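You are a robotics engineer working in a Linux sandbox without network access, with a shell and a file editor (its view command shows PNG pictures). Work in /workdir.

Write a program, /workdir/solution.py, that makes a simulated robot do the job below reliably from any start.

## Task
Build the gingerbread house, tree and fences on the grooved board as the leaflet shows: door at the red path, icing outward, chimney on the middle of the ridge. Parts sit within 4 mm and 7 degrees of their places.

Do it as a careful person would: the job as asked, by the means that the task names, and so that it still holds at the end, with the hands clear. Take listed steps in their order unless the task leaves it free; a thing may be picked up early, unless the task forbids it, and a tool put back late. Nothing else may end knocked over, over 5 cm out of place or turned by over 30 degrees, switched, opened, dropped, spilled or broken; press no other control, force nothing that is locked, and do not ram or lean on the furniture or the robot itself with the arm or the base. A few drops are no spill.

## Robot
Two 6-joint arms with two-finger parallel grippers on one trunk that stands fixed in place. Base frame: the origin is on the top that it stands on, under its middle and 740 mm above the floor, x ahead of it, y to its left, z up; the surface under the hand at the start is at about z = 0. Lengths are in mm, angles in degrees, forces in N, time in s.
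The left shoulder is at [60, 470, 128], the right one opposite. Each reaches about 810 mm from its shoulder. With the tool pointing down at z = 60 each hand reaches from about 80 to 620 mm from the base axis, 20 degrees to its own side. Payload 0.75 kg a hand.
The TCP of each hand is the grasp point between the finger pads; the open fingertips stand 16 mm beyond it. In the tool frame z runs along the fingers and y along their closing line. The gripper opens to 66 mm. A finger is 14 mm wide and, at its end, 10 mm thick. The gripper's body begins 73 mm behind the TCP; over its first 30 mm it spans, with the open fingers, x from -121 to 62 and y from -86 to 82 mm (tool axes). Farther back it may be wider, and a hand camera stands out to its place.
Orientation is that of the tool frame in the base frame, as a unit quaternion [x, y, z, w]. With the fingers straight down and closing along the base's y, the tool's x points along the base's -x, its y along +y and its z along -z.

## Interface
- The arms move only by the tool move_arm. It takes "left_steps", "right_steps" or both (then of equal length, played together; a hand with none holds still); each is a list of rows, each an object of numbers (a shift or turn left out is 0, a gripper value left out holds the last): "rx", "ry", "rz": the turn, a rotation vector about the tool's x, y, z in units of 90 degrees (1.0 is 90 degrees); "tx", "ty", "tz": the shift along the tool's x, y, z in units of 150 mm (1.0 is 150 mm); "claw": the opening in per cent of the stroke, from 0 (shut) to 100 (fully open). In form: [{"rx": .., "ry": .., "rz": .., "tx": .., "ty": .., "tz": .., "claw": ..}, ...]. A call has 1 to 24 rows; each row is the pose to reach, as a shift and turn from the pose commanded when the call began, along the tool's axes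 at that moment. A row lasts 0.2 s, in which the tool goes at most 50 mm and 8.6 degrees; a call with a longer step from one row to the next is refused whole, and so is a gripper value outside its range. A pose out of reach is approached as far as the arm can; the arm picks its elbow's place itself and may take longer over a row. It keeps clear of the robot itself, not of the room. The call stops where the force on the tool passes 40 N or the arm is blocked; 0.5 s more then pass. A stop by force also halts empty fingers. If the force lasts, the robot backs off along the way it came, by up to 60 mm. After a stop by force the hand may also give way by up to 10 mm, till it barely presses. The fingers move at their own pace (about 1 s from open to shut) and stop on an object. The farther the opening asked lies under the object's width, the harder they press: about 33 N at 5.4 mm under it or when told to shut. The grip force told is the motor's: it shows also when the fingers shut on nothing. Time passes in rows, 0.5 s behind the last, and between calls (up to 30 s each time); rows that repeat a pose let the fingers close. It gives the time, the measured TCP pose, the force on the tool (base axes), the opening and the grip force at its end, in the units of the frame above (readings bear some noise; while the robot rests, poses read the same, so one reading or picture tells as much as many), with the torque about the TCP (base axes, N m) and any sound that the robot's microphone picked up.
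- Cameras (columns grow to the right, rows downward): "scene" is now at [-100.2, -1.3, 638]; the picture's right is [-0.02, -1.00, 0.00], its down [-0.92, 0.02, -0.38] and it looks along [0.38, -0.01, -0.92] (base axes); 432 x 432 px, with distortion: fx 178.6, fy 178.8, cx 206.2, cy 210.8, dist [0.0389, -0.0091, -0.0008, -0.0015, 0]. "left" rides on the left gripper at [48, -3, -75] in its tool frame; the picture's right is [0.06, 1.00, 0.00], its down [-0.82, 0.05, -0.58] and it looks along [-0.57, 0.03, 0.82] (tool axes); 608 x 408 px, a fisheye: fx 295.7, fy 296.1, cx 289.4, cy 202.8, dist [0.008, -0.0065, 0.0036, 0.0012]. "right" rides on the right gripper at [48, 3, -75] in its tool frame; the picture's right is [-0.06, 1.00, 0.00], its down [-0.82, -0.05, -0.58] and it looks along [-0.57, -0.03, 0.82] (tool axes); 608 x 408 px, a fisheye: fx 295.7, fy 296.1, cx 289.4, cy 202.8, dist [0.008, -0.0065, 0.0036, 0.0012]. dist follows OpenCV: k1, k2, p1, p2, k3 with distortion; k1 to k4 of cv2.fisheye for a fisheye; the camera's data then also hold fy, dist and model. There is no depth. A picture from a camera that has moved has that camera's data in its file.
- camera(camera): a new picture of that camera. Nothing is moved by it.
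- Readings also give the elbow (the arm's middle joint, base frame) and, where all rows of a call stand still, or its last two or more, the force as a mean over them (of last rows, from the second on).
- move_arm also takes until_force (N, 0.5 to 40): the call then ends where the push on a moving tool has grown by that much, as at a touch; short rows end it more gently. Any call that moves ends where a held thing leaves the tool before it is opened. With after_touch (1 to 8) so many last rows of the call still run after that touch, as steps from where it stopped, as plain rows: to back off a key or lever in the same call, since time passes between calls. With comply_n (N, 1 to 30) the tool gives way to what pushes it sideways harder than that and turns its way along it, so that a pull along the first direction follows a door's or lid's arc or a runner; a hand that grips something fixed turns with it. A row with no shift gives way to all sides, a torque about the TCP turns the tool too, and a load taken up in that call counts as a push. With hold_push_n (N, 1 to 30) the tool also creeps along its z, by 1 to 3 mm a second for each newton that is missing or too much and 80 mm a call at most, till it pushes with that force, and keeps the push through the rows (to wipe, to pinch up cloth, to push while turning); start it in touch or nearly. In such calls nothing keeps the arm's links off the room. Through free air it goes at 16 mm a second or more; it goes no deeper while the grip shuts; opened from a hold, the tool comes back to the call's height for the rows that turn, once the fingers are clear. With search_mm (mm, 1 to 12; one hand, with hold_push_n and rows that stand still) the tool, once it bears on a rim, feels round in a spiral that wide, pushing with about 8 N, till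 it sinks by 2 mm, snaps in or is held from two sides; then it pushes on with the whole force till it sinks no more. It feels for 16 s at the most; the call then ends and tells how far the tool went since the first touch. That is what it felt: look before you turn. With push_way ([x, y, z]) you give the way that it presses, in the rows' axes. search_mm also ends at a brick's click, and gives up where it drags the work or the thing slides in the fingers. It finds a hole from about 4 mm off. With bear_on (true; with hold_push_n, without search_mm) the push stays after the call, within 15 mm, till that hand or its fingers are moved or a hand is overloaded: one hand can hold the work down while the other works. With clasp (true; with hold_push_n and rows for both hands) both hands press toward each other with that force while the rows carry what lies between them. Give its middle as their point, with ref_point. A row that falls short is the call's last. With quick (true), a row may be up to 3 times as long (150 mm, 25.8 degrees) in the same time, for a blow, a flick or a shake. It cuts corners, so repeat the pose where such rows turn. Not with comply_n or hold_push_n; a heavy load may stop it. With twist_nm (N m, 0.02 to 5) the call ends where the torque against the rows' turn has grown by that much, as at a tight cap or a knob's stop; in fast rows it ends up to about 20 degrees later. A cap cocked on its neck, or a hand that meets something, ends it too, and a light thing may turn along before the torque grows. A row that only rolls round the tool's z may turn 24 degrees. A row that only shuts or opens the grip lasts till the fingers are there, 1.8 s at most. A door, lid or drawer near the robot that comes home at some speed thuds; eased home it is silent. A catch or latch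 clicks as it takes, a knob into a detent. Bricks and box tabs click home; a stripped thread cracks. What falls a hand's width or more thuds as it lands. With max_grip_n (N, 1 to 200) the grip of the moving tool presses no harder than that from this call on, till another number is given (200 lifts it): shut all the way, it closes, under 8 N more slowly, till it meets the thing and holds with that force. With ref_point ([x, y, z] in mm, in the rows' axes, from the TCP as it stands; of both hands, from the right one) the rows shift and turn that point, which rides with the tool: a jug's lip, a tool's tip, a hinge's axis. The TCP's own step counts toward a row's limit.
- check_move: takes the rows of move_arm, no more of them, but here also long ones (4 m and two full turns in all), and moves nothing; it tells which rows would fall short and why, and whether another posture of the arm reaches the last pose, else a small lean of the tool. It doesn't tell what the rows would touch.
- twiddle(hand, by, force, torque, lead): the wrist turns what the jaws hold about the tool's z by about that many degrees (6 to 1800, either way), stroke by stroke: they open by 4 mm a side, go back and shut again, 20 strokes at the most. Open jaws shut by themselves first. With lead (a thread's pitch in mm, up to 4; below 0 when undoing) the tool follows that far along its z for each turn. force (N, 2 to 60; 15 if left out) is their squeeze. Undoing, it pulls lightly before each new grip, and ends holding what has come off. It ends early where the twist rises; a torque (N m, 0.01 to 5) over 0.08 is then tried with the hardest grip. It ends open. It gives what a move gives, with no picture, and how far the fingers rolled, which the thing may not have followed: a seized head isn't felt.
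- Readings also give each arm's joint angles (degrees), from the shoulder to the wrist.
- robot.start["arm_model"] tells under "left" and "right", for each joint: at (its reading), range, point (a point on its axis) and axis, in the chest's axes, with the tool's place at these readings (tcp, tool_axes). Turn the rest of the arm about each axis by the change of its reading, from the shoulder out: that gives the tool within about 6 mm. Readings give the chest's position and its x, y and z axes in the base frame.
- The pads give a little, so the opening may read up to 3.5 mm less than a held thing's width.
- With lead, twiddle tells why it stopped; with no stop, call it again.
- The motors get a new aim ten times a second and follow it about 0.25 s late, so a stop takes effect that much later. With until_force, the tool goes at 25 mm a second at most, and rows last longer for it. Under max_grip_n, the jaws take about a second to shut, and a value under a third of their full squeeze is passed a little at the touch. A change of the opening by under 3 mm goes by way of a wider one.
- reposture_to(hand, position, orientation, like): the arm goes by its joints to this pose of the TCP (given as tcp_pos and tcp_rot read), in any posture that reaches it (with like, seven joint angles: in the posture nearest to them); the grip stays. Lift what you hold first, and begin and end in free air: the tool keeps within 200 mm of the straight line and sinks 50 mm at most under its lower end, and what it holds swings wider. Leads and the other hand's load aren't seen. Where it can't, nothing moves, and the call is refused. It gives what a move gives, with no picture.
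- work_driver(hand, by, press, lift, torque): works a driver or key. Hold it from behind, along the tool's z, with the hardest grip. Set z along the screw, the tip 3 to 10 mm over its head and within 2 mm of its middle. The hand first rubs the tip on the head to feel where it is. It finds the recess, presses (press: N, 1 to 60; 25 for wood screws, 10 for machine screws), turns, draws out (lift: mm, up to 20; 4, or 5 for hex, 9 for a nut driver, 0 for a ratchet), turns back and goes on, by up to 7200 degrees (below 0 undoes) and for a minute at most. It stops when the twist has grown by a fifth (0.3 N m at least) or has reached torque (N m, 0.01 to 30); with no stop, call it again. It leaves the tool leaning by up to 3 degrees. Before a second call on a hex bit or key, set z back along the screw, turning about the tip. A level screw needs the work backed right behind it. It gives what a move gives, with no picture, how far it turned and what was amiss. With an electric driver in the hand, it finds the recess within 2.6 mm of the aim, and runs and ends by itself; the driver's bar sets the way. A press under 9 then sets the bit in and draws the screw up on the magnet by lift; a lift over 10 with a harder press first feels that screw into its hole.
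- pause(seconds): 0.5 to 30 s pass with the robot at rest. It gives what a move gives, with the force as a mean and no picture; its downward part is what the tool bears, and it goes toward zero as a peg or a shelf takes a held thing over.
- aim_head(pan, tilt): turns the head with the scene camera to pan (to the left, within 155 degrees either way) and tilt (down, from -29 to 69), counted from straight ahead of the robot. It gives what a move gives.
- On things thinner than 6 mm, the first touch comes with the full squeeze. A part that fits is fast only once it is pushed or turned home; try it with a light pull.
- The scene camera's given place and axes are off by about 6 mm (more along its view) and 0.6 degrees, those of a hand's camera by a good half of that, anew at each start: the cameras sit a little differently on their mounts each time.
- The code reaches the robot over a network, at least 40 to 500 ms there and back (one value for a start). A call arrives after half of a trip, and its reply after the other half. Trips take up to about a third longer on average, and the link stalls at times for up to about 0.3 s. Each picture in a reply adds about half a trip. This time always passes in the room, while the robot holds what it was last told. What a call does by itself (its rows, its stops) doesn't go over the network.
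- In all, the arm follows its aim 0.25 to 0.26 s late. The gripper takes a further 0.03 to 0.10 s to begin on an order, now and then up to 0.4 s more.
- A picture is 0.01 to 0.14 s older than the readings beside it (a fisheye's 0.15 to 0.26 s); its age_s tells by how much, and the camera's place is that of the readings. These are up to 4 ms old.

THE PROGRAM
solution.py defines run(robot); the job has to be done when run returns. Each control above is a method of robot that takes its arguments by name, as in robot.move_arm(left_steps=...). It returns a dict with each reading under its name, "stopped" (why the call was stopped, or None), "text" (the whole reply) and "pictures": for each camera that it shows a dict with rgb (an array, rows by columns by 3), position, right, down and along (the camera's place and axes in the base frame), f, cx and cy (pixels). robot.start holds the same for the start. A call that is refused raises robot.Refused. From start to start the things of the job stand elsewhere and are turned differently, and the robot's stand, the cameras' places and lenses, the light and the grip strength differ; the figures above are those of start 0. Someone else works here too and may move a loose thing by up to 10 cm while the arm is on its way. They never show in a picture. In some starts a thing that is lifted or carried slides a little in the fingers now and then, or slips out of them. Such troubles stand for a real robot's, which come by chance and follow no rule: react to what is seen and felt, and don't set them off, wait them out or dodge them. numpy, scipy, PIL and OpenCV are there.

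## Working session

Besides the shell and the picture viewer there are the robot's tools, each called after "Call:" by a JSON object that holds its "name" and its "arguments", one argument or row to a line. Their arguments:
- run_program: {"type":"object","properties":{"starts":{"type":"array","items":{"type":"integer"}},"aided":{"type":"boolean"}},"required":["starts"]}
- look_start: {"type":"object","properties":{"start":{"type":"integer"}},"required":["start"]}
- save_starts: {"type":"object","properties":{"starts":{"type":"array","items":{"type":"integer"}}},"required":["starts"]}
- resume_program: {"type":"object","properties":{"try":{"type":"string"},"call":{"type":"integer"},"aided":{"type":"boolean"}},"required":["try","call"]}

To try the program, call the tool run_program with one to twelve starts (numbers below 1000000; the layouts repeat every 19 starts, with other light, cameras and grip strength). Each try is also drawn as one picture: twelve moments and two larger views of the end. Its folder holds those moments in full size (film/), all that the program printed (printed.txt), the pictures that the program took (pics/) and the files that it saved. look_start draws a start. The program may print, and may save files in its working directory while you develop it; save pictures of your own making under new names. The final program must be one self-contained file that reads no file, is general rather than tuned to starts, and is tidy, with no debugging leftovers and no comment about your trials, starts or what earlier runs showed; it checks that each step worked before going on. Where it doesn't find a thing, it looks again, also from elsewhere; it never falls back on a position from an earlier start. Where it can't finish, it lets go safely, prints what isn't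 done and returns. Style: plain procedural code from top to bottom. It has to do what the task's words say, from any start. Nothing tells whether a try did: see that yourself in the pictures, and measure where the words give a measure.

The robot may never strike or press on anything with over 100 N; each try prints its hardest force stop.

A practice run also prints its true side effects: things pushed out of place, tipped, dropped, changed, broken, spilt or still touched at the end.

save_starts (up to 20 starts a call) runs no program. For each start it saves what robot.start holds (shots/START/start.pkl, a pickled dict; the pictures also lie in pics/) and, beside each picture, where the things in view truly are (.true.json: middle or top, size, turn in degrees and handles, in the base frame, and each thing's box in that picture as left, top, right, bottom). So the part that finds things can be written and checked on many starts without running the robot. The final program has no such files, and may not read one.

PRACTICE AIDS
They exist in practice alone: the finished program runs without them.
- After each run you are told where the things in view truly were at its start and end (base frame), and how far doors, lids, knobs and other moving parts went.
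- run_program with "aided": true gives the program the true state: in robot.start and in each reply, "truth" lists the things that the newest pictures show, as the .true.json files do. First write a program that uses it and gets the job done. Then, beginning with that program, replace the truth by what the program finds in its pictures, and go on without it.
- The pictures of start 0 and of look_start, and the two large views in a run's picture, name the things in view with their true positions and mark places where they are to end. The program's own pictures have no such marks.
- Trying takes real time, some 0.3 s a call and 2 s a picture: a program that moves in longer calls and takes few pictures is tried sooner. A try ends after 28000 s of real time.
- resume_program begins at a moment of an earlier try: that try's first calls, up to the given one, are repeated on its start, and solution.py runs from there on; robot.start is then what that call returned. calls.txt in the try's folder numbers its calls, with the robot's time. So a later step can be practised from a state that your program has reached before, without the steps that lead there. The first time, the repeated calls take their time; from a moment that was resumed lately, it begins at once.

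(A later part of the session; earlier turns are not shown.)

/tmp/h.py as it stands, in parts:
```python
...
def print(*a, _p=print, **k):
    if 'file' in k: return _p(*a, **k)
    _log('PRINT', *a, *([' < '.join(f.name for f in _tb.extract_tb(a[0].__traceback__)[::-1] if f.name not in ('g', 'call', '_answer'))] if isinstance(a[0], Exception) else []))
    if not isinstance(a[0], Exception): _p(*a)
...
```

View /tmp/ends034.png

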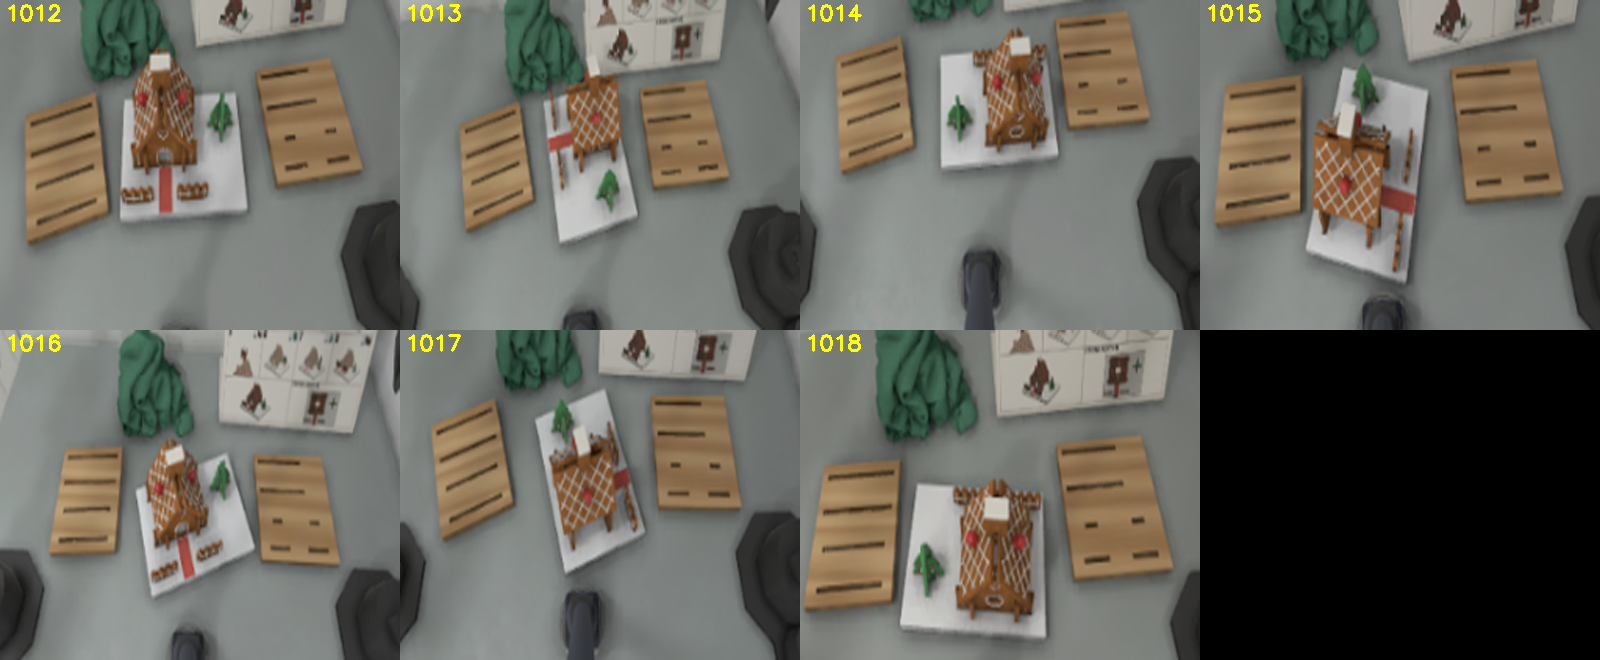

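```bash
cd /workdir; awk '{printf "%s:%s:%s ", $1,$2,substr($4,1,4)}' runs/034_start1012/calls.txt | fold -w 220; echo; ls runs/034_start1012/pics/*.png | xargs -n1 basename | tr '\n' ' ' | fold -w 220; echo; cat $(ls runs/034_start1012/pics/*.json | sed -n 60p) | head -c 900
```

```text
1:0.9:repo 2:4.2:move 3:5.0:repo 4:8.3:move 5:8.4:came 6:30.8:move 7:30.9:came 8:39.7:move 9:39.9:came 10:49.1:move 11:53.0:move 12:53.1:came 13:62.3:move 14:66.9:move 15:67.0:came 16:79.3:move 17:83.5:move 18:86.8:move 
19:86.9:came 20:98.1:move 21:102.3:move 22:102.4:came 23:112.4:move 24:112.5:came 25:119.4:move 26:123.0:move 27:128.7:move 28:133.8:move 29:133.9:came 30:142.6:move 31:146.9:move 32:151.1:move 33:151.2:came 34:159.0:mov
e 35:159.1:came 36:168.2:move 37:172.7:move 38:177.1:move 39:177.2:came 40:187.1:move 41:191.8:move 42:191.9:came 43:200.7:move 44:200.8:came 45:210.3:move 46:210.4:came 47:210.7:came 48:219.8:move 49:220.1:came 50:226.6
:move 51:229.8:move 52:229.9:came 53:235.5:move 54:235.6:came 55:241.7:came 56:246.2:move 57:246.4:came 58:253.4:move 59:253.5:came 60:259.7:move 61:261.1:move 62:265.7:move 63:265.8:came 64:268.1:move 65:268.2:came 66:2
71.2:move 67:272.4:move 68:273.8:move 69:276.1:move 70:279.3:move 71:286.5:move 72:289.9:move 73:290.0:came 74:290.2:came 75:292.6:move 76:292.7:came 77:292.9:came 78:294.9:move 79:295.0:came 80:295.3:came 81:296.8:move 
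82:298.0:move 83:299.3:move 84:300.5:move 85:301.7:move 86:302.9:move 87:304.8:move 88:306.4:move 89:306.6:came 90:306.8:came 91:308.0:move 92:309.0:move 93:311.9:move 94:312.0:came 95:312.1:came 96:318.3:move 97:321.2:m
ove 98:321.3:came 99:323.7:move 100:323.8:came 101:325.2:move 102:327.9:move 103:329.1:move 104:330.4:move 105:332.6:move 106:337.4:move 107:341.1:move 108:344.8:move 109:352.4:move 110:356.4:move 111:356.5:came 112:356.
7:came 113:359.2:move 114:359.3:came 115:359.5:came 116:361.4:move 117:361.6:came 118:361.8:came 119:363.3:move 120:364.6:move 121:365.9:move 122:367.7:move 123:369.6:move 124:369.7:came 125:369.9:came 126:371.1:move 127
:372.1:move 128:375.0:move 129:375.1:came 130:375.3:came 131:379.4:move 132:383.1:move 133:386.0:move 134:386.1:came 135:388.5:move 136:388.6:came 137:391.3:move 138:392.5:move 139:393.7:move 140:396.0:move 141:400.9:mov
e 142:407.8:move 143:407.9:came 144:408.1:came 145:410.9:move 146:411.1:came 147:411.3:came 148:413.9:move 149:415.1:move 150:415.3:came 151:415.5:came 152:417.2:move 153:418.4:move 154:420.3:move 155:421.5:move 156:422.
7:move 157:424.8:move 158:426.7:move 159:429.9:move 160:431.8:move 161:433.6:move 162:435.5:move 163:437.3:move 164:439.2:move 165:439.3:came 166:439.5:came 167:440.7:move 168:441.7:move 169:444.4:move 170:444.5:came 171
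:444.7:came 172:453.5:move 173:458.4:move 174:459.5:move 175:459.6:came 176:461.8:move 177:461.9:came 178:464.5:move 179:465.7:move 180:467.0:move 181:468.2:move 182:470.4:move 183:476.5:move 184:481.0:move 185:481.1:cam
e 186:481.3:came 187:482.9:move 188:491.2:move 189:496.2:move 190:499.5:move 191:499.6:came 192:502.2:move 193:503.4:move 194:504.3:move 195:505.3:move 196:507.8:move 197:509.6:move 198:514.1:move 199:518.4:move 200:523.
4:move 201:527.3:move 202:528.5:move 203:528.7:came 204:528.9:came 205:530.5:move 206:538.6:move 207:541.2:move 208:542.8:move 209:543.0:came 210:546.1:move 211:547.3:move 212:548.2:move 213:549.3:move 214:551.9:move 215
:553.8:move 216:556.8:move 217:560.8:move 218:564.9:move 219:569.0:move 220:573.8:move 221:575.7:move 222:575.8:came 223:576.0:came 224:577.6:move 225:580.7:move 226:583.1:move 227:583.2:came 228:585.8:move 229:587.0:mov
e 230:587.9:move 231:588.9:move 232:592.2:move 233:594.0:move 234:598.2:move 235:602.3:move 236:607.3:move 237:614.4:move 238:615.9:move 239:616.0:came 240:616.2:came 241:618.9:move 242:619.0:came 243:619.3:came 244:621.
7:move 245:621.8:came 246:622.0:came 247:623.8:move 248:625.0:move 249:626.9:move 250:628.1:move 251:629.3:move 252:631.2:move 253:633.0:move 254:634.9:move 255:636.7:move 256:638.5:move 257:640.2:move 258:643.4:move 259
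:643.5:came 260:643.7:came 261:645.1:move 262:646.1:move 263:648.7:move 264:648.9:came 265:649.0:came 266:655.0:move 267:660.2:move 268:664.3:move 269:665.3:move 270:665.4:came 271:668.4:move 272:670.3:move 273:670.4:cam
e 274:672.9:move 275:674.1:move 276:676.4:move 277:681.7:move 278:685.0:move 279:691.7:move 280:691.9:came 281:692.1:came 282:695.0:move 283:696.6:move 284:696.7:came 285:696.9:came 286:699.4:move 287:699.5:came 288:699.
8:came 289:701.6:move 290:702.9:move 291:704.1:move 292:705.3:move 293:706.6:move 294:707.8:move 295:707.9:came 296:708.1:came 297:709.9:move 298:710.9:move 299:713.4:move 300:713.5:came 301:713.7:came 302:719.2:move 303
:722.8:move 304:727.5:move 305:727.6:came 306:730.2:move 307:731.8:move 308:731.9:came 309:734.4:move 310:735.8:move 311:738.0:move 312:741.9:move 313:745.7:move 314:756.6:move 315:759.0:move 316:759.1:came 317:759.4:cam
e 318:762.2:move 319:762.3:came 320:762.5:came 321:765.2:move 322:765.3:came 323:765.5:came 324:767.5:move 325:768.7:move 326:768.8:came 327:769.0:came 328:770.6:move 329:771.6:move 330:774.1:move 331:774.2:came 332:774.
4:came 333:782.2:move 334:785.1:move 335:788.7:move 336:791.2:move 337:792.0:move 338:792.1:came 339:794.3:move 340:794.4:came 341:797.1:move 342:798.3:move 343:800.6:move 344:805.1:move 345:812.8:move 346:816.7:move 347
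:816.8:came 348:817.0:came 349:819.8:move 350:819.9:came 351:820.1:came 352:822.7:move 353:822.8:came 354:823.0:came 355:825.0:move 356:826.2:move 357:827.5:move 358:828.7:move 359:829.9:move 360:831.2:move 361:832.4:mov
e 362:832.5:came 363:832.7:came 364:834.1:move 365:835.2:move 366:837.8:move 367:837.9:came 368:838.1:came 369:845.1:move 370:848.5:move 371:849.5:move 372:854.8:move 373:858.9:move 374:859.0:came 375:861.3:move 376:861.
4:came 377:864.1:move 378:865.3:move 379:866.5:move 380:868.8:move 381:871.7:move 382:885.3:move 383:887.5:move 384:887.6:came 385:887.9:came 386:891.1:move 387:891.9:move 388:892.8:repo 389:893.8:move 390:894.7:repo 391
:899.4:move 392:902.1:move 393:906.9:move 394:907.0:came 395:925.3:move 396:926.9:move 397:927.0:came 398:937.0:move 399:937.1:came 400:941.6:move 401:941.7:came 402:948.9:move 403:951.8:move 404:951.9:came 405:954.4:mov
e 406:954.5:came 407:957.0:move 408:958.5:move 409:959.7:move 410:962.0:move 411:966.3:move 412:974.6:move 413:974.8:came 414:975.0:came 415:978.1:move 416:978.2:came 417:978.4:came 418:981.6:move 419:981.7:came 420:982.
0:came 421:984.3:move 422:985.6:move 423:986.8:move 424:988.0:move 425:989.7:move 426:989.8:came 427:990.0:came 428:992.4:move 429:993.6:move 430:995.5:move 431:997.4:move 432:999.2:move 433:1001.1:move 434:1001.2:came 4
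35:1001.4:came 436:1003.2:move 437:1004.2:move 438:1006.7:move 439:1006.8:came 440:1007.0:came 441:1013.0:move 442:1017.6:move 443:1020.6:move 444:1022.1:move 445:1022.2:came 446:1024.5:move 447:1024.6:came 448:1027.1:mo
ve 449:1028.3:move 450:1030.5:move 451:1035.4:move 452:1037.8:move 453:1050.8:move 454:1053.3:move 455:1053.4:came 456:1053.6:came 457:1058.7:move 458:1060.5:move 459:1060.6:came 460:1060.8:came 461:1063.5:move 462:1064.
8:move 463:1064.8:came 464:1065.1:came 465:1067.3:move 466:1068.5:move 467:1069.8:move 468:1071.0:move 469:1074.3:move 470:1076.1:move 471:1076.2:came 472:1076.4:came 473:1078.2:move 474:1079.2:move 475:1081.7:move 476:1
081.8:came 477:1082.0:came 478:1087.2:move 479:1090.4:move 480:1094.4:move 481:1098.9:move 482:1099.9:move 483:1100.0:came 484:1102.3:move 485:1102.5:came 486:1104.9:move 487:1106.4:move 488:1108.7:move 489:1113.0:move 4
90:1115.6:move 491:1131.0:move 492:1134.1:move 493:1134.2:came 494:1134.4:came 495:1138.0:move 496:1138.1:came 497:1138.3:came 498:1140.8:move 499:1142.1:move 500:1143.7:move 501:1143.8:came 502:1144.1:came 503:1146.9:mo
ve 504:1148.2:move 505:1150.0:move 506:1151.7:move 507:1155.0:move 508:1155.1:came 509:1155.3:came 510:1157.5:move 511:1158.6:move 512:1161.0:move 513:1161.2:came 514:1161.4:came 515:1167.1:move 516:1171.5:move 517:1171.
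7:came 518:1188.3:move 519:1193.8:move 520:1195.2:move 521:1195.3:came 522:1211.6:move 
000_left.png 000_right.png 000_scene.png 006_scene.png 009_right.png 012_left.png 016_left.png 020_left.png 026_left.png 030_left.png 033_left.png 040_right.png 046_right.png 048_right.png 055_right.png 059_right.png 062
_right.png 064_scene.png 065_scene.png 067_right.png 071_left.png 073_scene.png 074_scene.png 076_right.png 078_right.png 083_left.png 085_left.png 095_left.png 096_right.png 098_left.png 099_right.png 101_left.png 102_r
ight.png 112_left.png 113_right.png 117_right.png 118_left.png 121_left.png 124_left.png 136_left.png 137_right.png 140_left.png 141_right.png 143_left.png 144_right.png 150_left.png 151_right.png 155_right.png 156_left.
png 161_left.png 163_left.png 171_left.png 172_right.png 174_left.png 175_right.png 178_left.png 179_right.png 194_left.png 195_right.png 199_right.png 200_left.png 205_left.png 207_left.png 216_right.png 217_left.png 22
2_right.png 235_left.png 236_right.png 242_left.png 256_right.png 257_left.png 261_right.png 274_right.png 275_left.png 277_right.png 278_left.png 280_right.png 281_left.png 295_right.png 296_left.png 300_left.png 301_ri
ght.png 306_right.png 310_right.png 317_right.png 318_left.png 321_right.png 322_left.png 324_right.png 325_left.png 333_right.png 334_left.png 338_left.png 339_right.png 343_right.png 346_right.png 355_right.png 356_lef
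t.png 358_right.png 359_left.png 361_right.png 362_left.png 365_right.png 366_left.png 370_left.png 371_right.png 378_right.png 380_right.png 387_right.png 388_left.png 390_right.png 391_left.png 393_right.png 394_left.p
ng 403_right.png 404_left.png 408_left.png 409_right.png 415_right.png 417_right.png 426_right.png 427_left.png 436_scene.png 439_right.png 441_right.png 443_right.png 446_right.png 448_right.png 456_right.png 457_left.p
ng 459_right.png 460_left.png 462_right.png 463_left.png 469_right.png 470_left.png 477_right.png 478_left.png 482_left.png 483_right.png 489_right.png 491_right.png 499_right.png 500_left.png 503_right.png 504_left.png 
507_right.png 508_left.png 516_right.png 517_left.png 521_left.png 522_right.png 528_right.png 530_right.png 539_right.png 540_left.png 542_right.png 543_left.png 547_right.png 548_left.png 554_right.png 555_left.png 559
_left.png 560_right.png 563_left.png 568_right.png 
{"position": [258.5, -220.9, 183.4], "right": [-0.6571, 0.4544, 0.6014], "down": [0.665, -0.0261, 0.7464], "along": [0.3549, 0.8904, -0.285], "f": 295.7, "cx": 289.4, "cy": 202.8, "fy": 296.1, "dist": [0.008, -0.0065, 0.0036, 0.0012], "model": "fisheye", "age_s": 0.215}
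```

```bash
cd /workdir; python3 - <<'E'
import cv2,glob,numpy as np,os
fs=sorted(glob.glob('/workdir/runs/034_start1012/pics/*right*.png'))
print(len(fs))
ims=[]
for f in fs:
    im=cv2.resize(cv2.imread(f),(182,122),interpolation=cv2.INTER_AREA)[::-1,::-1].copy(); cv2.putText(im,os.path.basename(f)[:4],(3,14),0,.5,(0,255,255),1); ims.append(im)
while len(ims)%10: ims.append(ims[0]*0)
cv2.imwrite('/tmp/r1012.png',np.vstack([np.hstack(ims[i:i+10]) for i in range(0,len(ims),10)]))
E
```

```text
86
```

View /tmp/r1012.png

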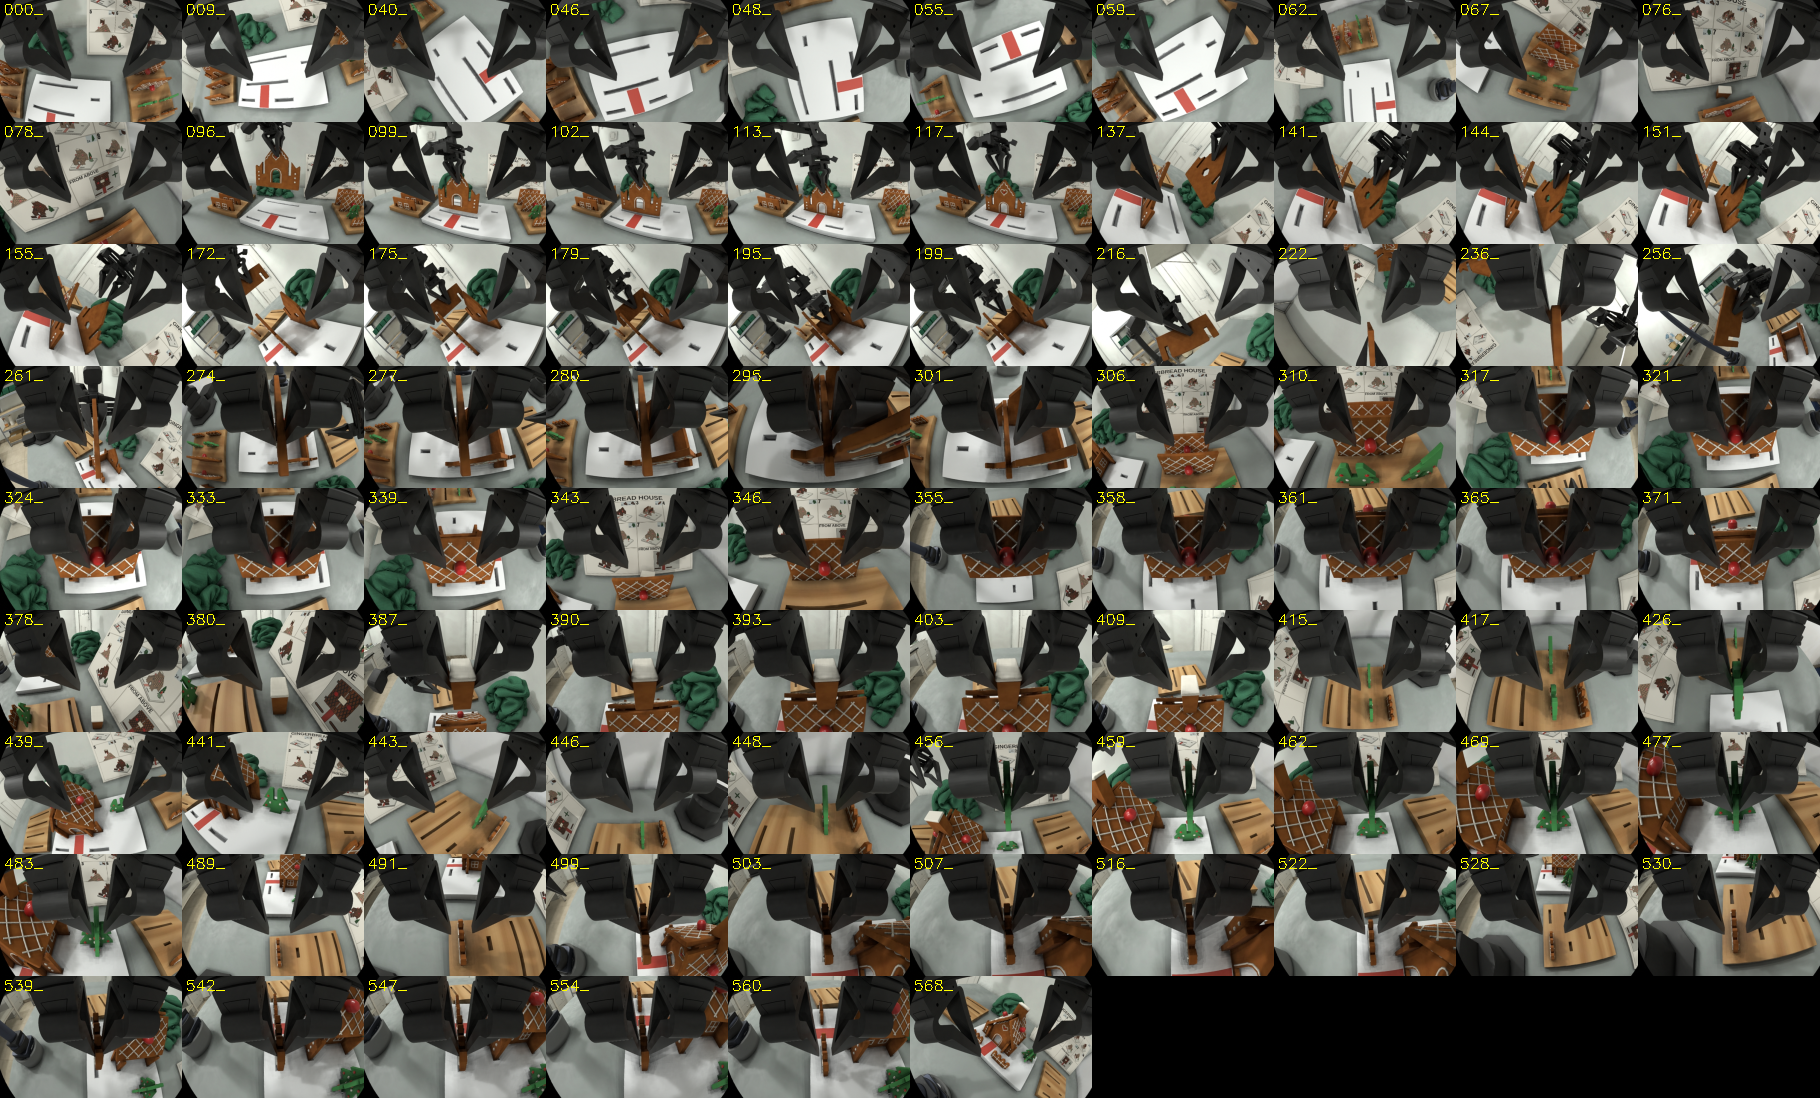

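```bash
cd /workdir; python3 - <<'E'
import cv2,numpy as np,json
d='/workdir/runs/034_start1012/pics/'
ims=[]
for n in ('426_right','427_left','436_scene','439_right','441_right','457_left'):
    im=cv2.imread(d+n+'.png')
    if 'scene' in n: im=cv2.resize(im[150:270,130:309],(608,408),interpolation=cv2.INTER_CUBIC)
    else: im=im[::-1,::-1].copy()
    cv2.putText(im,n,(5,22),0,.7,(0,255,255),2); ims.append(im); print(n,json.load(open(d+n+'.json'))['position'])
cv2.imwrite('/tmp/s1012.png',np.vstack([np.hstack(ims[:3]),np.hstack(ims[3:])]))
E
grep -n "left the tool\|was stopped" solution.py; sed -n 1895,2075p solution.py
```

```text
426_right [329.7, -105.2, 243.6]
427_left [93.4, -81.8, 229.4]
436_scene [-89.5, -8.6, 647.9]
439_right [171.8, -121.6, 252.3]
441_right [173.7, -184.4, 139.2]
457_left [386.9, 97.4, 265.1]
859:            raise Trouble(f"the {arm['hand']} arm was stopped: {reply['stopped'] or 'out of reach'}")
    """Nudges a part that is between others toward where it is with the tool at T, but only in these of its axes."""
    now = true_tool(arm) @ in_hand(name)
    step = twist(untwist(inv(now) @ T @ in_hand(name)) * axes)
    settle(arm, now @ step @ inv(in_hand(name)), foot(name), 0.8, 3)


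def enter(arms, name, goal, entry, offset):
    """Lines a part up just over a height and takes it past there; tells whether it went."""
    arm, part = arms[0], PARTS[name]

    def tool():
        aside = shift(offset[0], offset[1] + part.bias)
        return shift(z=entry) @ aim_of(name, goal, entry) @ aside @ inv(in_hand(name))

    def over():
        return lead_in(arm, name, tool(), 5.5 if entry else 8)

    if entry > part.caught + 5:
        for _ in range(3):
            before = over()
            settle(arm, before, foot(name), 1.5)
            observe(arms, company(name, "board"))
            if length(apply(over(), foot(name)) - apply(before, foot(name))).max() < 2.5:
                break
        settle(arm, over(), foot(name), 0.8)
    else:
        slide(arm, over())
        if any(offset):  # between other parts, nudges soon make it bind: only after a miss, and only across the slots
            observe(arms, company(name, "board"))
            edge_toward(arm, name, over(), (0, 1, 0, 0, 0, 1))
    return sink(arm, name, tool(), -4.5 if entry else 0, 2 if entry else 0, True) or not entry


def insert(arms, name, goal, tolerance):
    """Brings a part from over its place down into it; tells whether it is to be let go there."""
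    arm, part = arms[0], PARTS[name]

    def tool(height):
        return shift(z=height) @ aim_of(name, goal) @ inv(in_hand(name))

    settle(arm, tool(part.clear), foot(name), 2.5)
    if all(any(enter(arms, name, goal, entry, offset) for offset in OFFSETS) for entry in part.entries):
        if part.entries[-1]:
            sink(arm, name, tool(0), 0, 2, False)
        observe(arms, company(name, "board"))
        distance, angle = misplacement(name)
        if is_caught(name) or distance < tolerance and angle < 4:
            return True
    slide(arm, shift(z=tool(part.clear)[2, 3] - true_tool(arm)[2, 3]) @ true_tool(arm), 8)
    observe(arms, company(name, "board"))
    return False


def leave(arm, name):
    """Lets a part go on the board, and notes how it was held."""
    T, grasp = inv(placed_at(WORLD, "board")) @ placed_at(WORLD, name), present_grasp(name)
    del WORLD["grip"]
    WORLD[name] = dict(node(T, "board", WORLD[name]["shape"], SETTLING_SIGMA), hand=arm["hand"], grasp=grasp)
    RELEASES[name] += 1
    let_go(arm, name, grasp["width"])


def confirm(arms, name):
    """Looks how a part has come to rest on the board or in its rack; one let go too high in slots may have sunk."""
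    off = offset_of(name)
    shares = np.arange(0, off[2] - 2.5, 5) / off[2] if is_caught(name) else []
    sunk = [{name: dict(WORLD[name], T=WORLD[name]["T"] @ inv(twist(off)) @ twist(off * share))} for share in shares]
    observe(arms, company(name, WORLD[name]["parent"]), sunk)
    if WORLD[name]["matched"] >= 15:
        distance, angle = misplacement(name)
        WORLD[name].update(home=WORLD[name]["T"], sigma=SEATED_SIGMA,
                           done=distance < min(2.5 + 0.3 * RELEASES[name], 3.8) and angle < 5)


def place(arm, name, goal):
    """Takes a held part over its place, puts it in and lets go."""
    def tool():
        return shift(z=PARTS[name].clear) @ aim_of(name, goal) @ inv(in_hand(name))

    go_to_rest(ARMS[arm["other"]])
    travel(arm, stand_off(arm, tool(), arm["opening"]))
    arms = watch_place(arm, name, goal)
    observe(arms, company(name, "board"))
    travel(arm, reach_for(arm, tool()))
    observe(arms, company(name, "board"))
    WORLD["grip"]["sigma"] = MEASURED_GRIP_SIGMA
    tolerances = (2.8,) * 3 if PARTS[name].entries[-1] else (1.6, 2, 2.4, 2.8)  # what is laid on stays as it is laid
    if not any(insert(arms, name, goal, tolerance) for tolerance in tolerances):
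        raise Trouble(f"the {name} does not go into its place")
    leave(arm, name)
    confirm(arms[::-1], name)


def press_home(name):
    """Takes hold again of a part that sticks in its slots, and works it down from there."""
    arm, grasp, goal = ARMS[WORLD[name]["hand"]], WORLD[name]["grasp"], nearest_goal(name)
    WORLD.update(grip(arm, name, grasp, play_at(arm, placed_at(WORLD, name) @ grasp["T"], grasp["width"])))
    arms = watch_place(arm, name, goal)
    observe(arms, company(name, "board"))
    T, height = aim_of(name, goal) @ inv(in_hand(name)), offset_of(name)[2]
    slide(arm, shift(z=4) @ true_tool(arm))
    edge_toward(arm, name, lead_in(arm, name, shift(z=height) @ T, 4), (1, 0, 1, 0, 0, 0))
    if sink(arm, name, T, max(height - 4.5, 0), 2, True):
        sink(arm, name, T, 0, 2, False)
    observe(arms, company(name, "board"))
    leave(arm, name)
    confirm(arms[::-1], name)


def is_home(name):
    return WORLD[name].get("done", False)


def is_covered(name):
    return any(WORLD[other]["parent"] == "board" for other in PARTS[name].cover)


def check_on(name):
    """Looks at a part on the board or in a rack from up to three sides; if none shows it, it is lost."""
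    arm, used = free_arm_near(name), []
    go_to_rest(ARMS[arm["other"]])

    def cost(postures, stands, cameras):
        fresh = length(cameras[:, None, :3, 3] - np.reshape(used, (-1, 3))).min(1, initial=np.inf) > 120
        return np.where(fresh, facing_cost(arm, placed_at(WORLD, name))(postures, stands, cameras), np.inf)

    for _ in range(3):
        with contextlib.suppress(Unseen):
            aim_camera(arm, name, cost)
            used.append((true_tool(arm) @ camera_mount(arm))[:3, 3])
            confirm([arm], name)
        if "home" in WORLD[name]:
            return
    WORLD.update(set_down(name, NOWHERE))


def seek(name):
    """Looks for a lost part: in its place, in its rack, and then all over the table."""
    part = PARTS[name]
    for base, T in [("board", part.goal)] + ([(part.rack, shift(*part.slot))] if part.rack else []):
        if doubt(base):
            find(base)
        WORLD[name] = node(T, base, WORLD[name]["shape"], 2 * SETTLING_SIGMA)
        check_on(name)
        if "home" in WORLD[name]:
            return
    find(name)


def carry_on(name):
    """Takes the next step that brings a part to its place."""
    arm, goals, base = holder(), goals_of(name), WORLD[name]["parent"]
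    if doubt("board"):
        return find("board")
    if placed_at(WORLD, name)[2, 3] < -100 and base not in RACKS:
        return seek(name)
    if name in loose_things() and doubt(name):
        return find(name)
    if base in RACKS and doubt(base):
        return find(base)
    if base in ("board", *RACKS) and "home" not in WORLD[name]:
        return check_on(name)
    if "grasp" in WORLD[name] and is_caught(name):
        return press_home(name)
    plan = plan_carry(name, make_grasps(PARTS[name].model, name in loose_things()),
                      [placed_at(WORLD, "board") @ goal for goal in goals], PARTS[name].clear,
                      arm and (arm["hand"], present_grasp(name)))
    if not arm:
        pick(ARMS[plan["hand"]], name, plan["grasp"])
    elif "goal" in plan:
        place(arm, name, goals[plan["goal"]])
    elif "stopover" in plan:
        set_aside(arm, name, plan["stopover"])
    else:
        hand_over(arm, name, plan["taken"], plan["meeting"])


def build_in(name):
    for _ in range(14):
        if is_home(name) or "home" in WORLD[name] and is_covered(name):
            return
```

View /tmp/s1012.png

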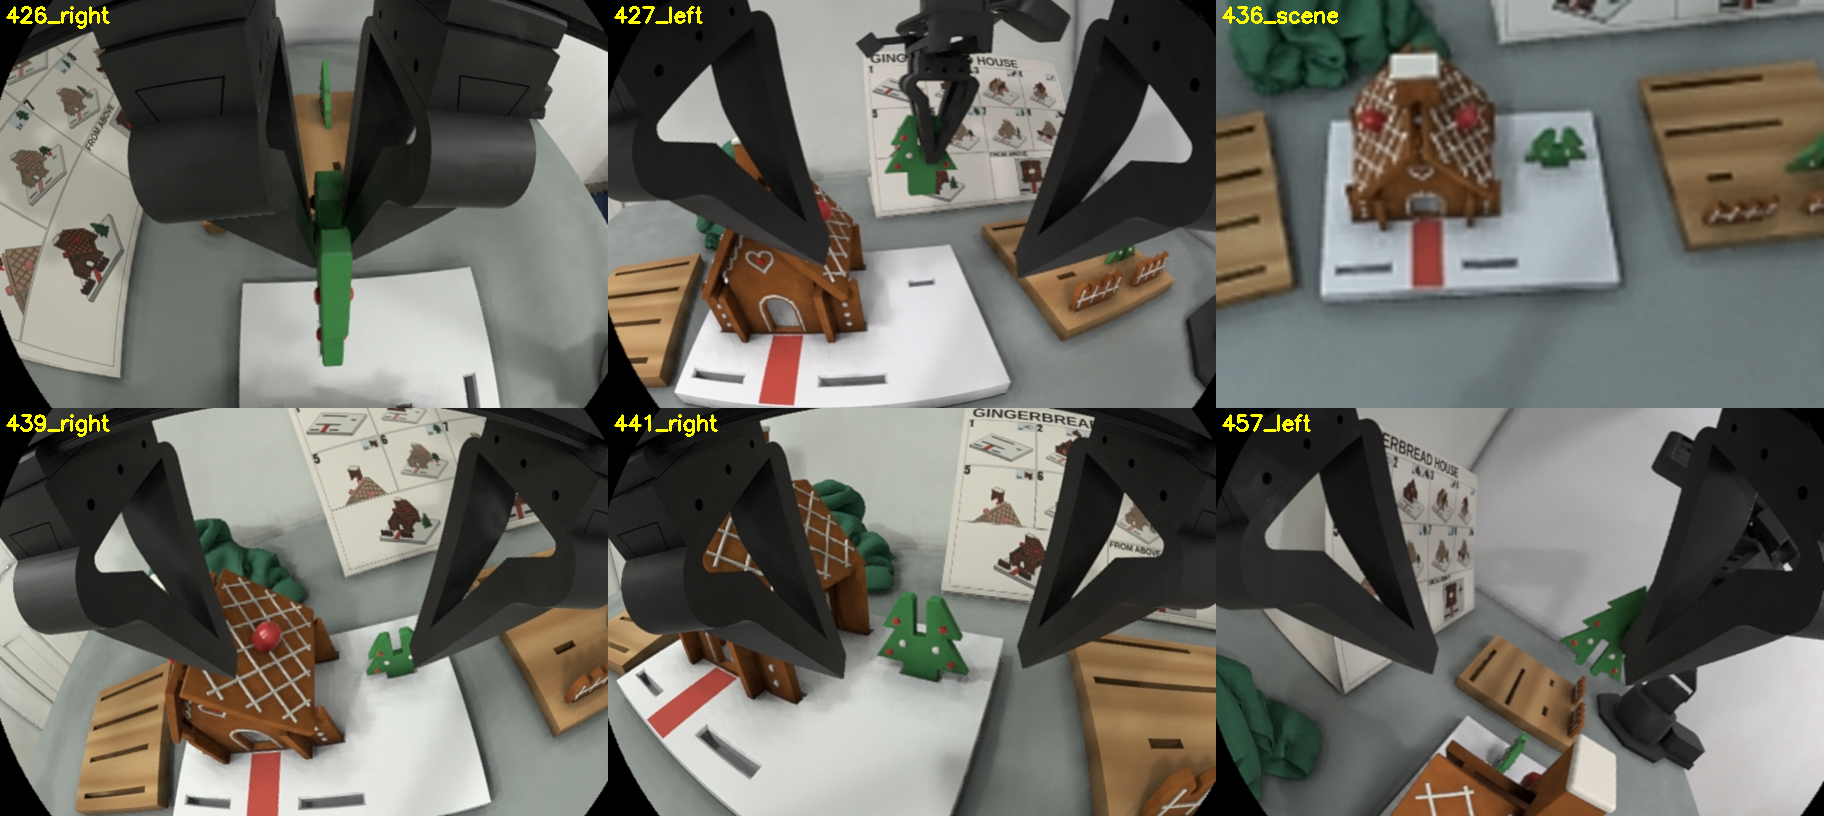

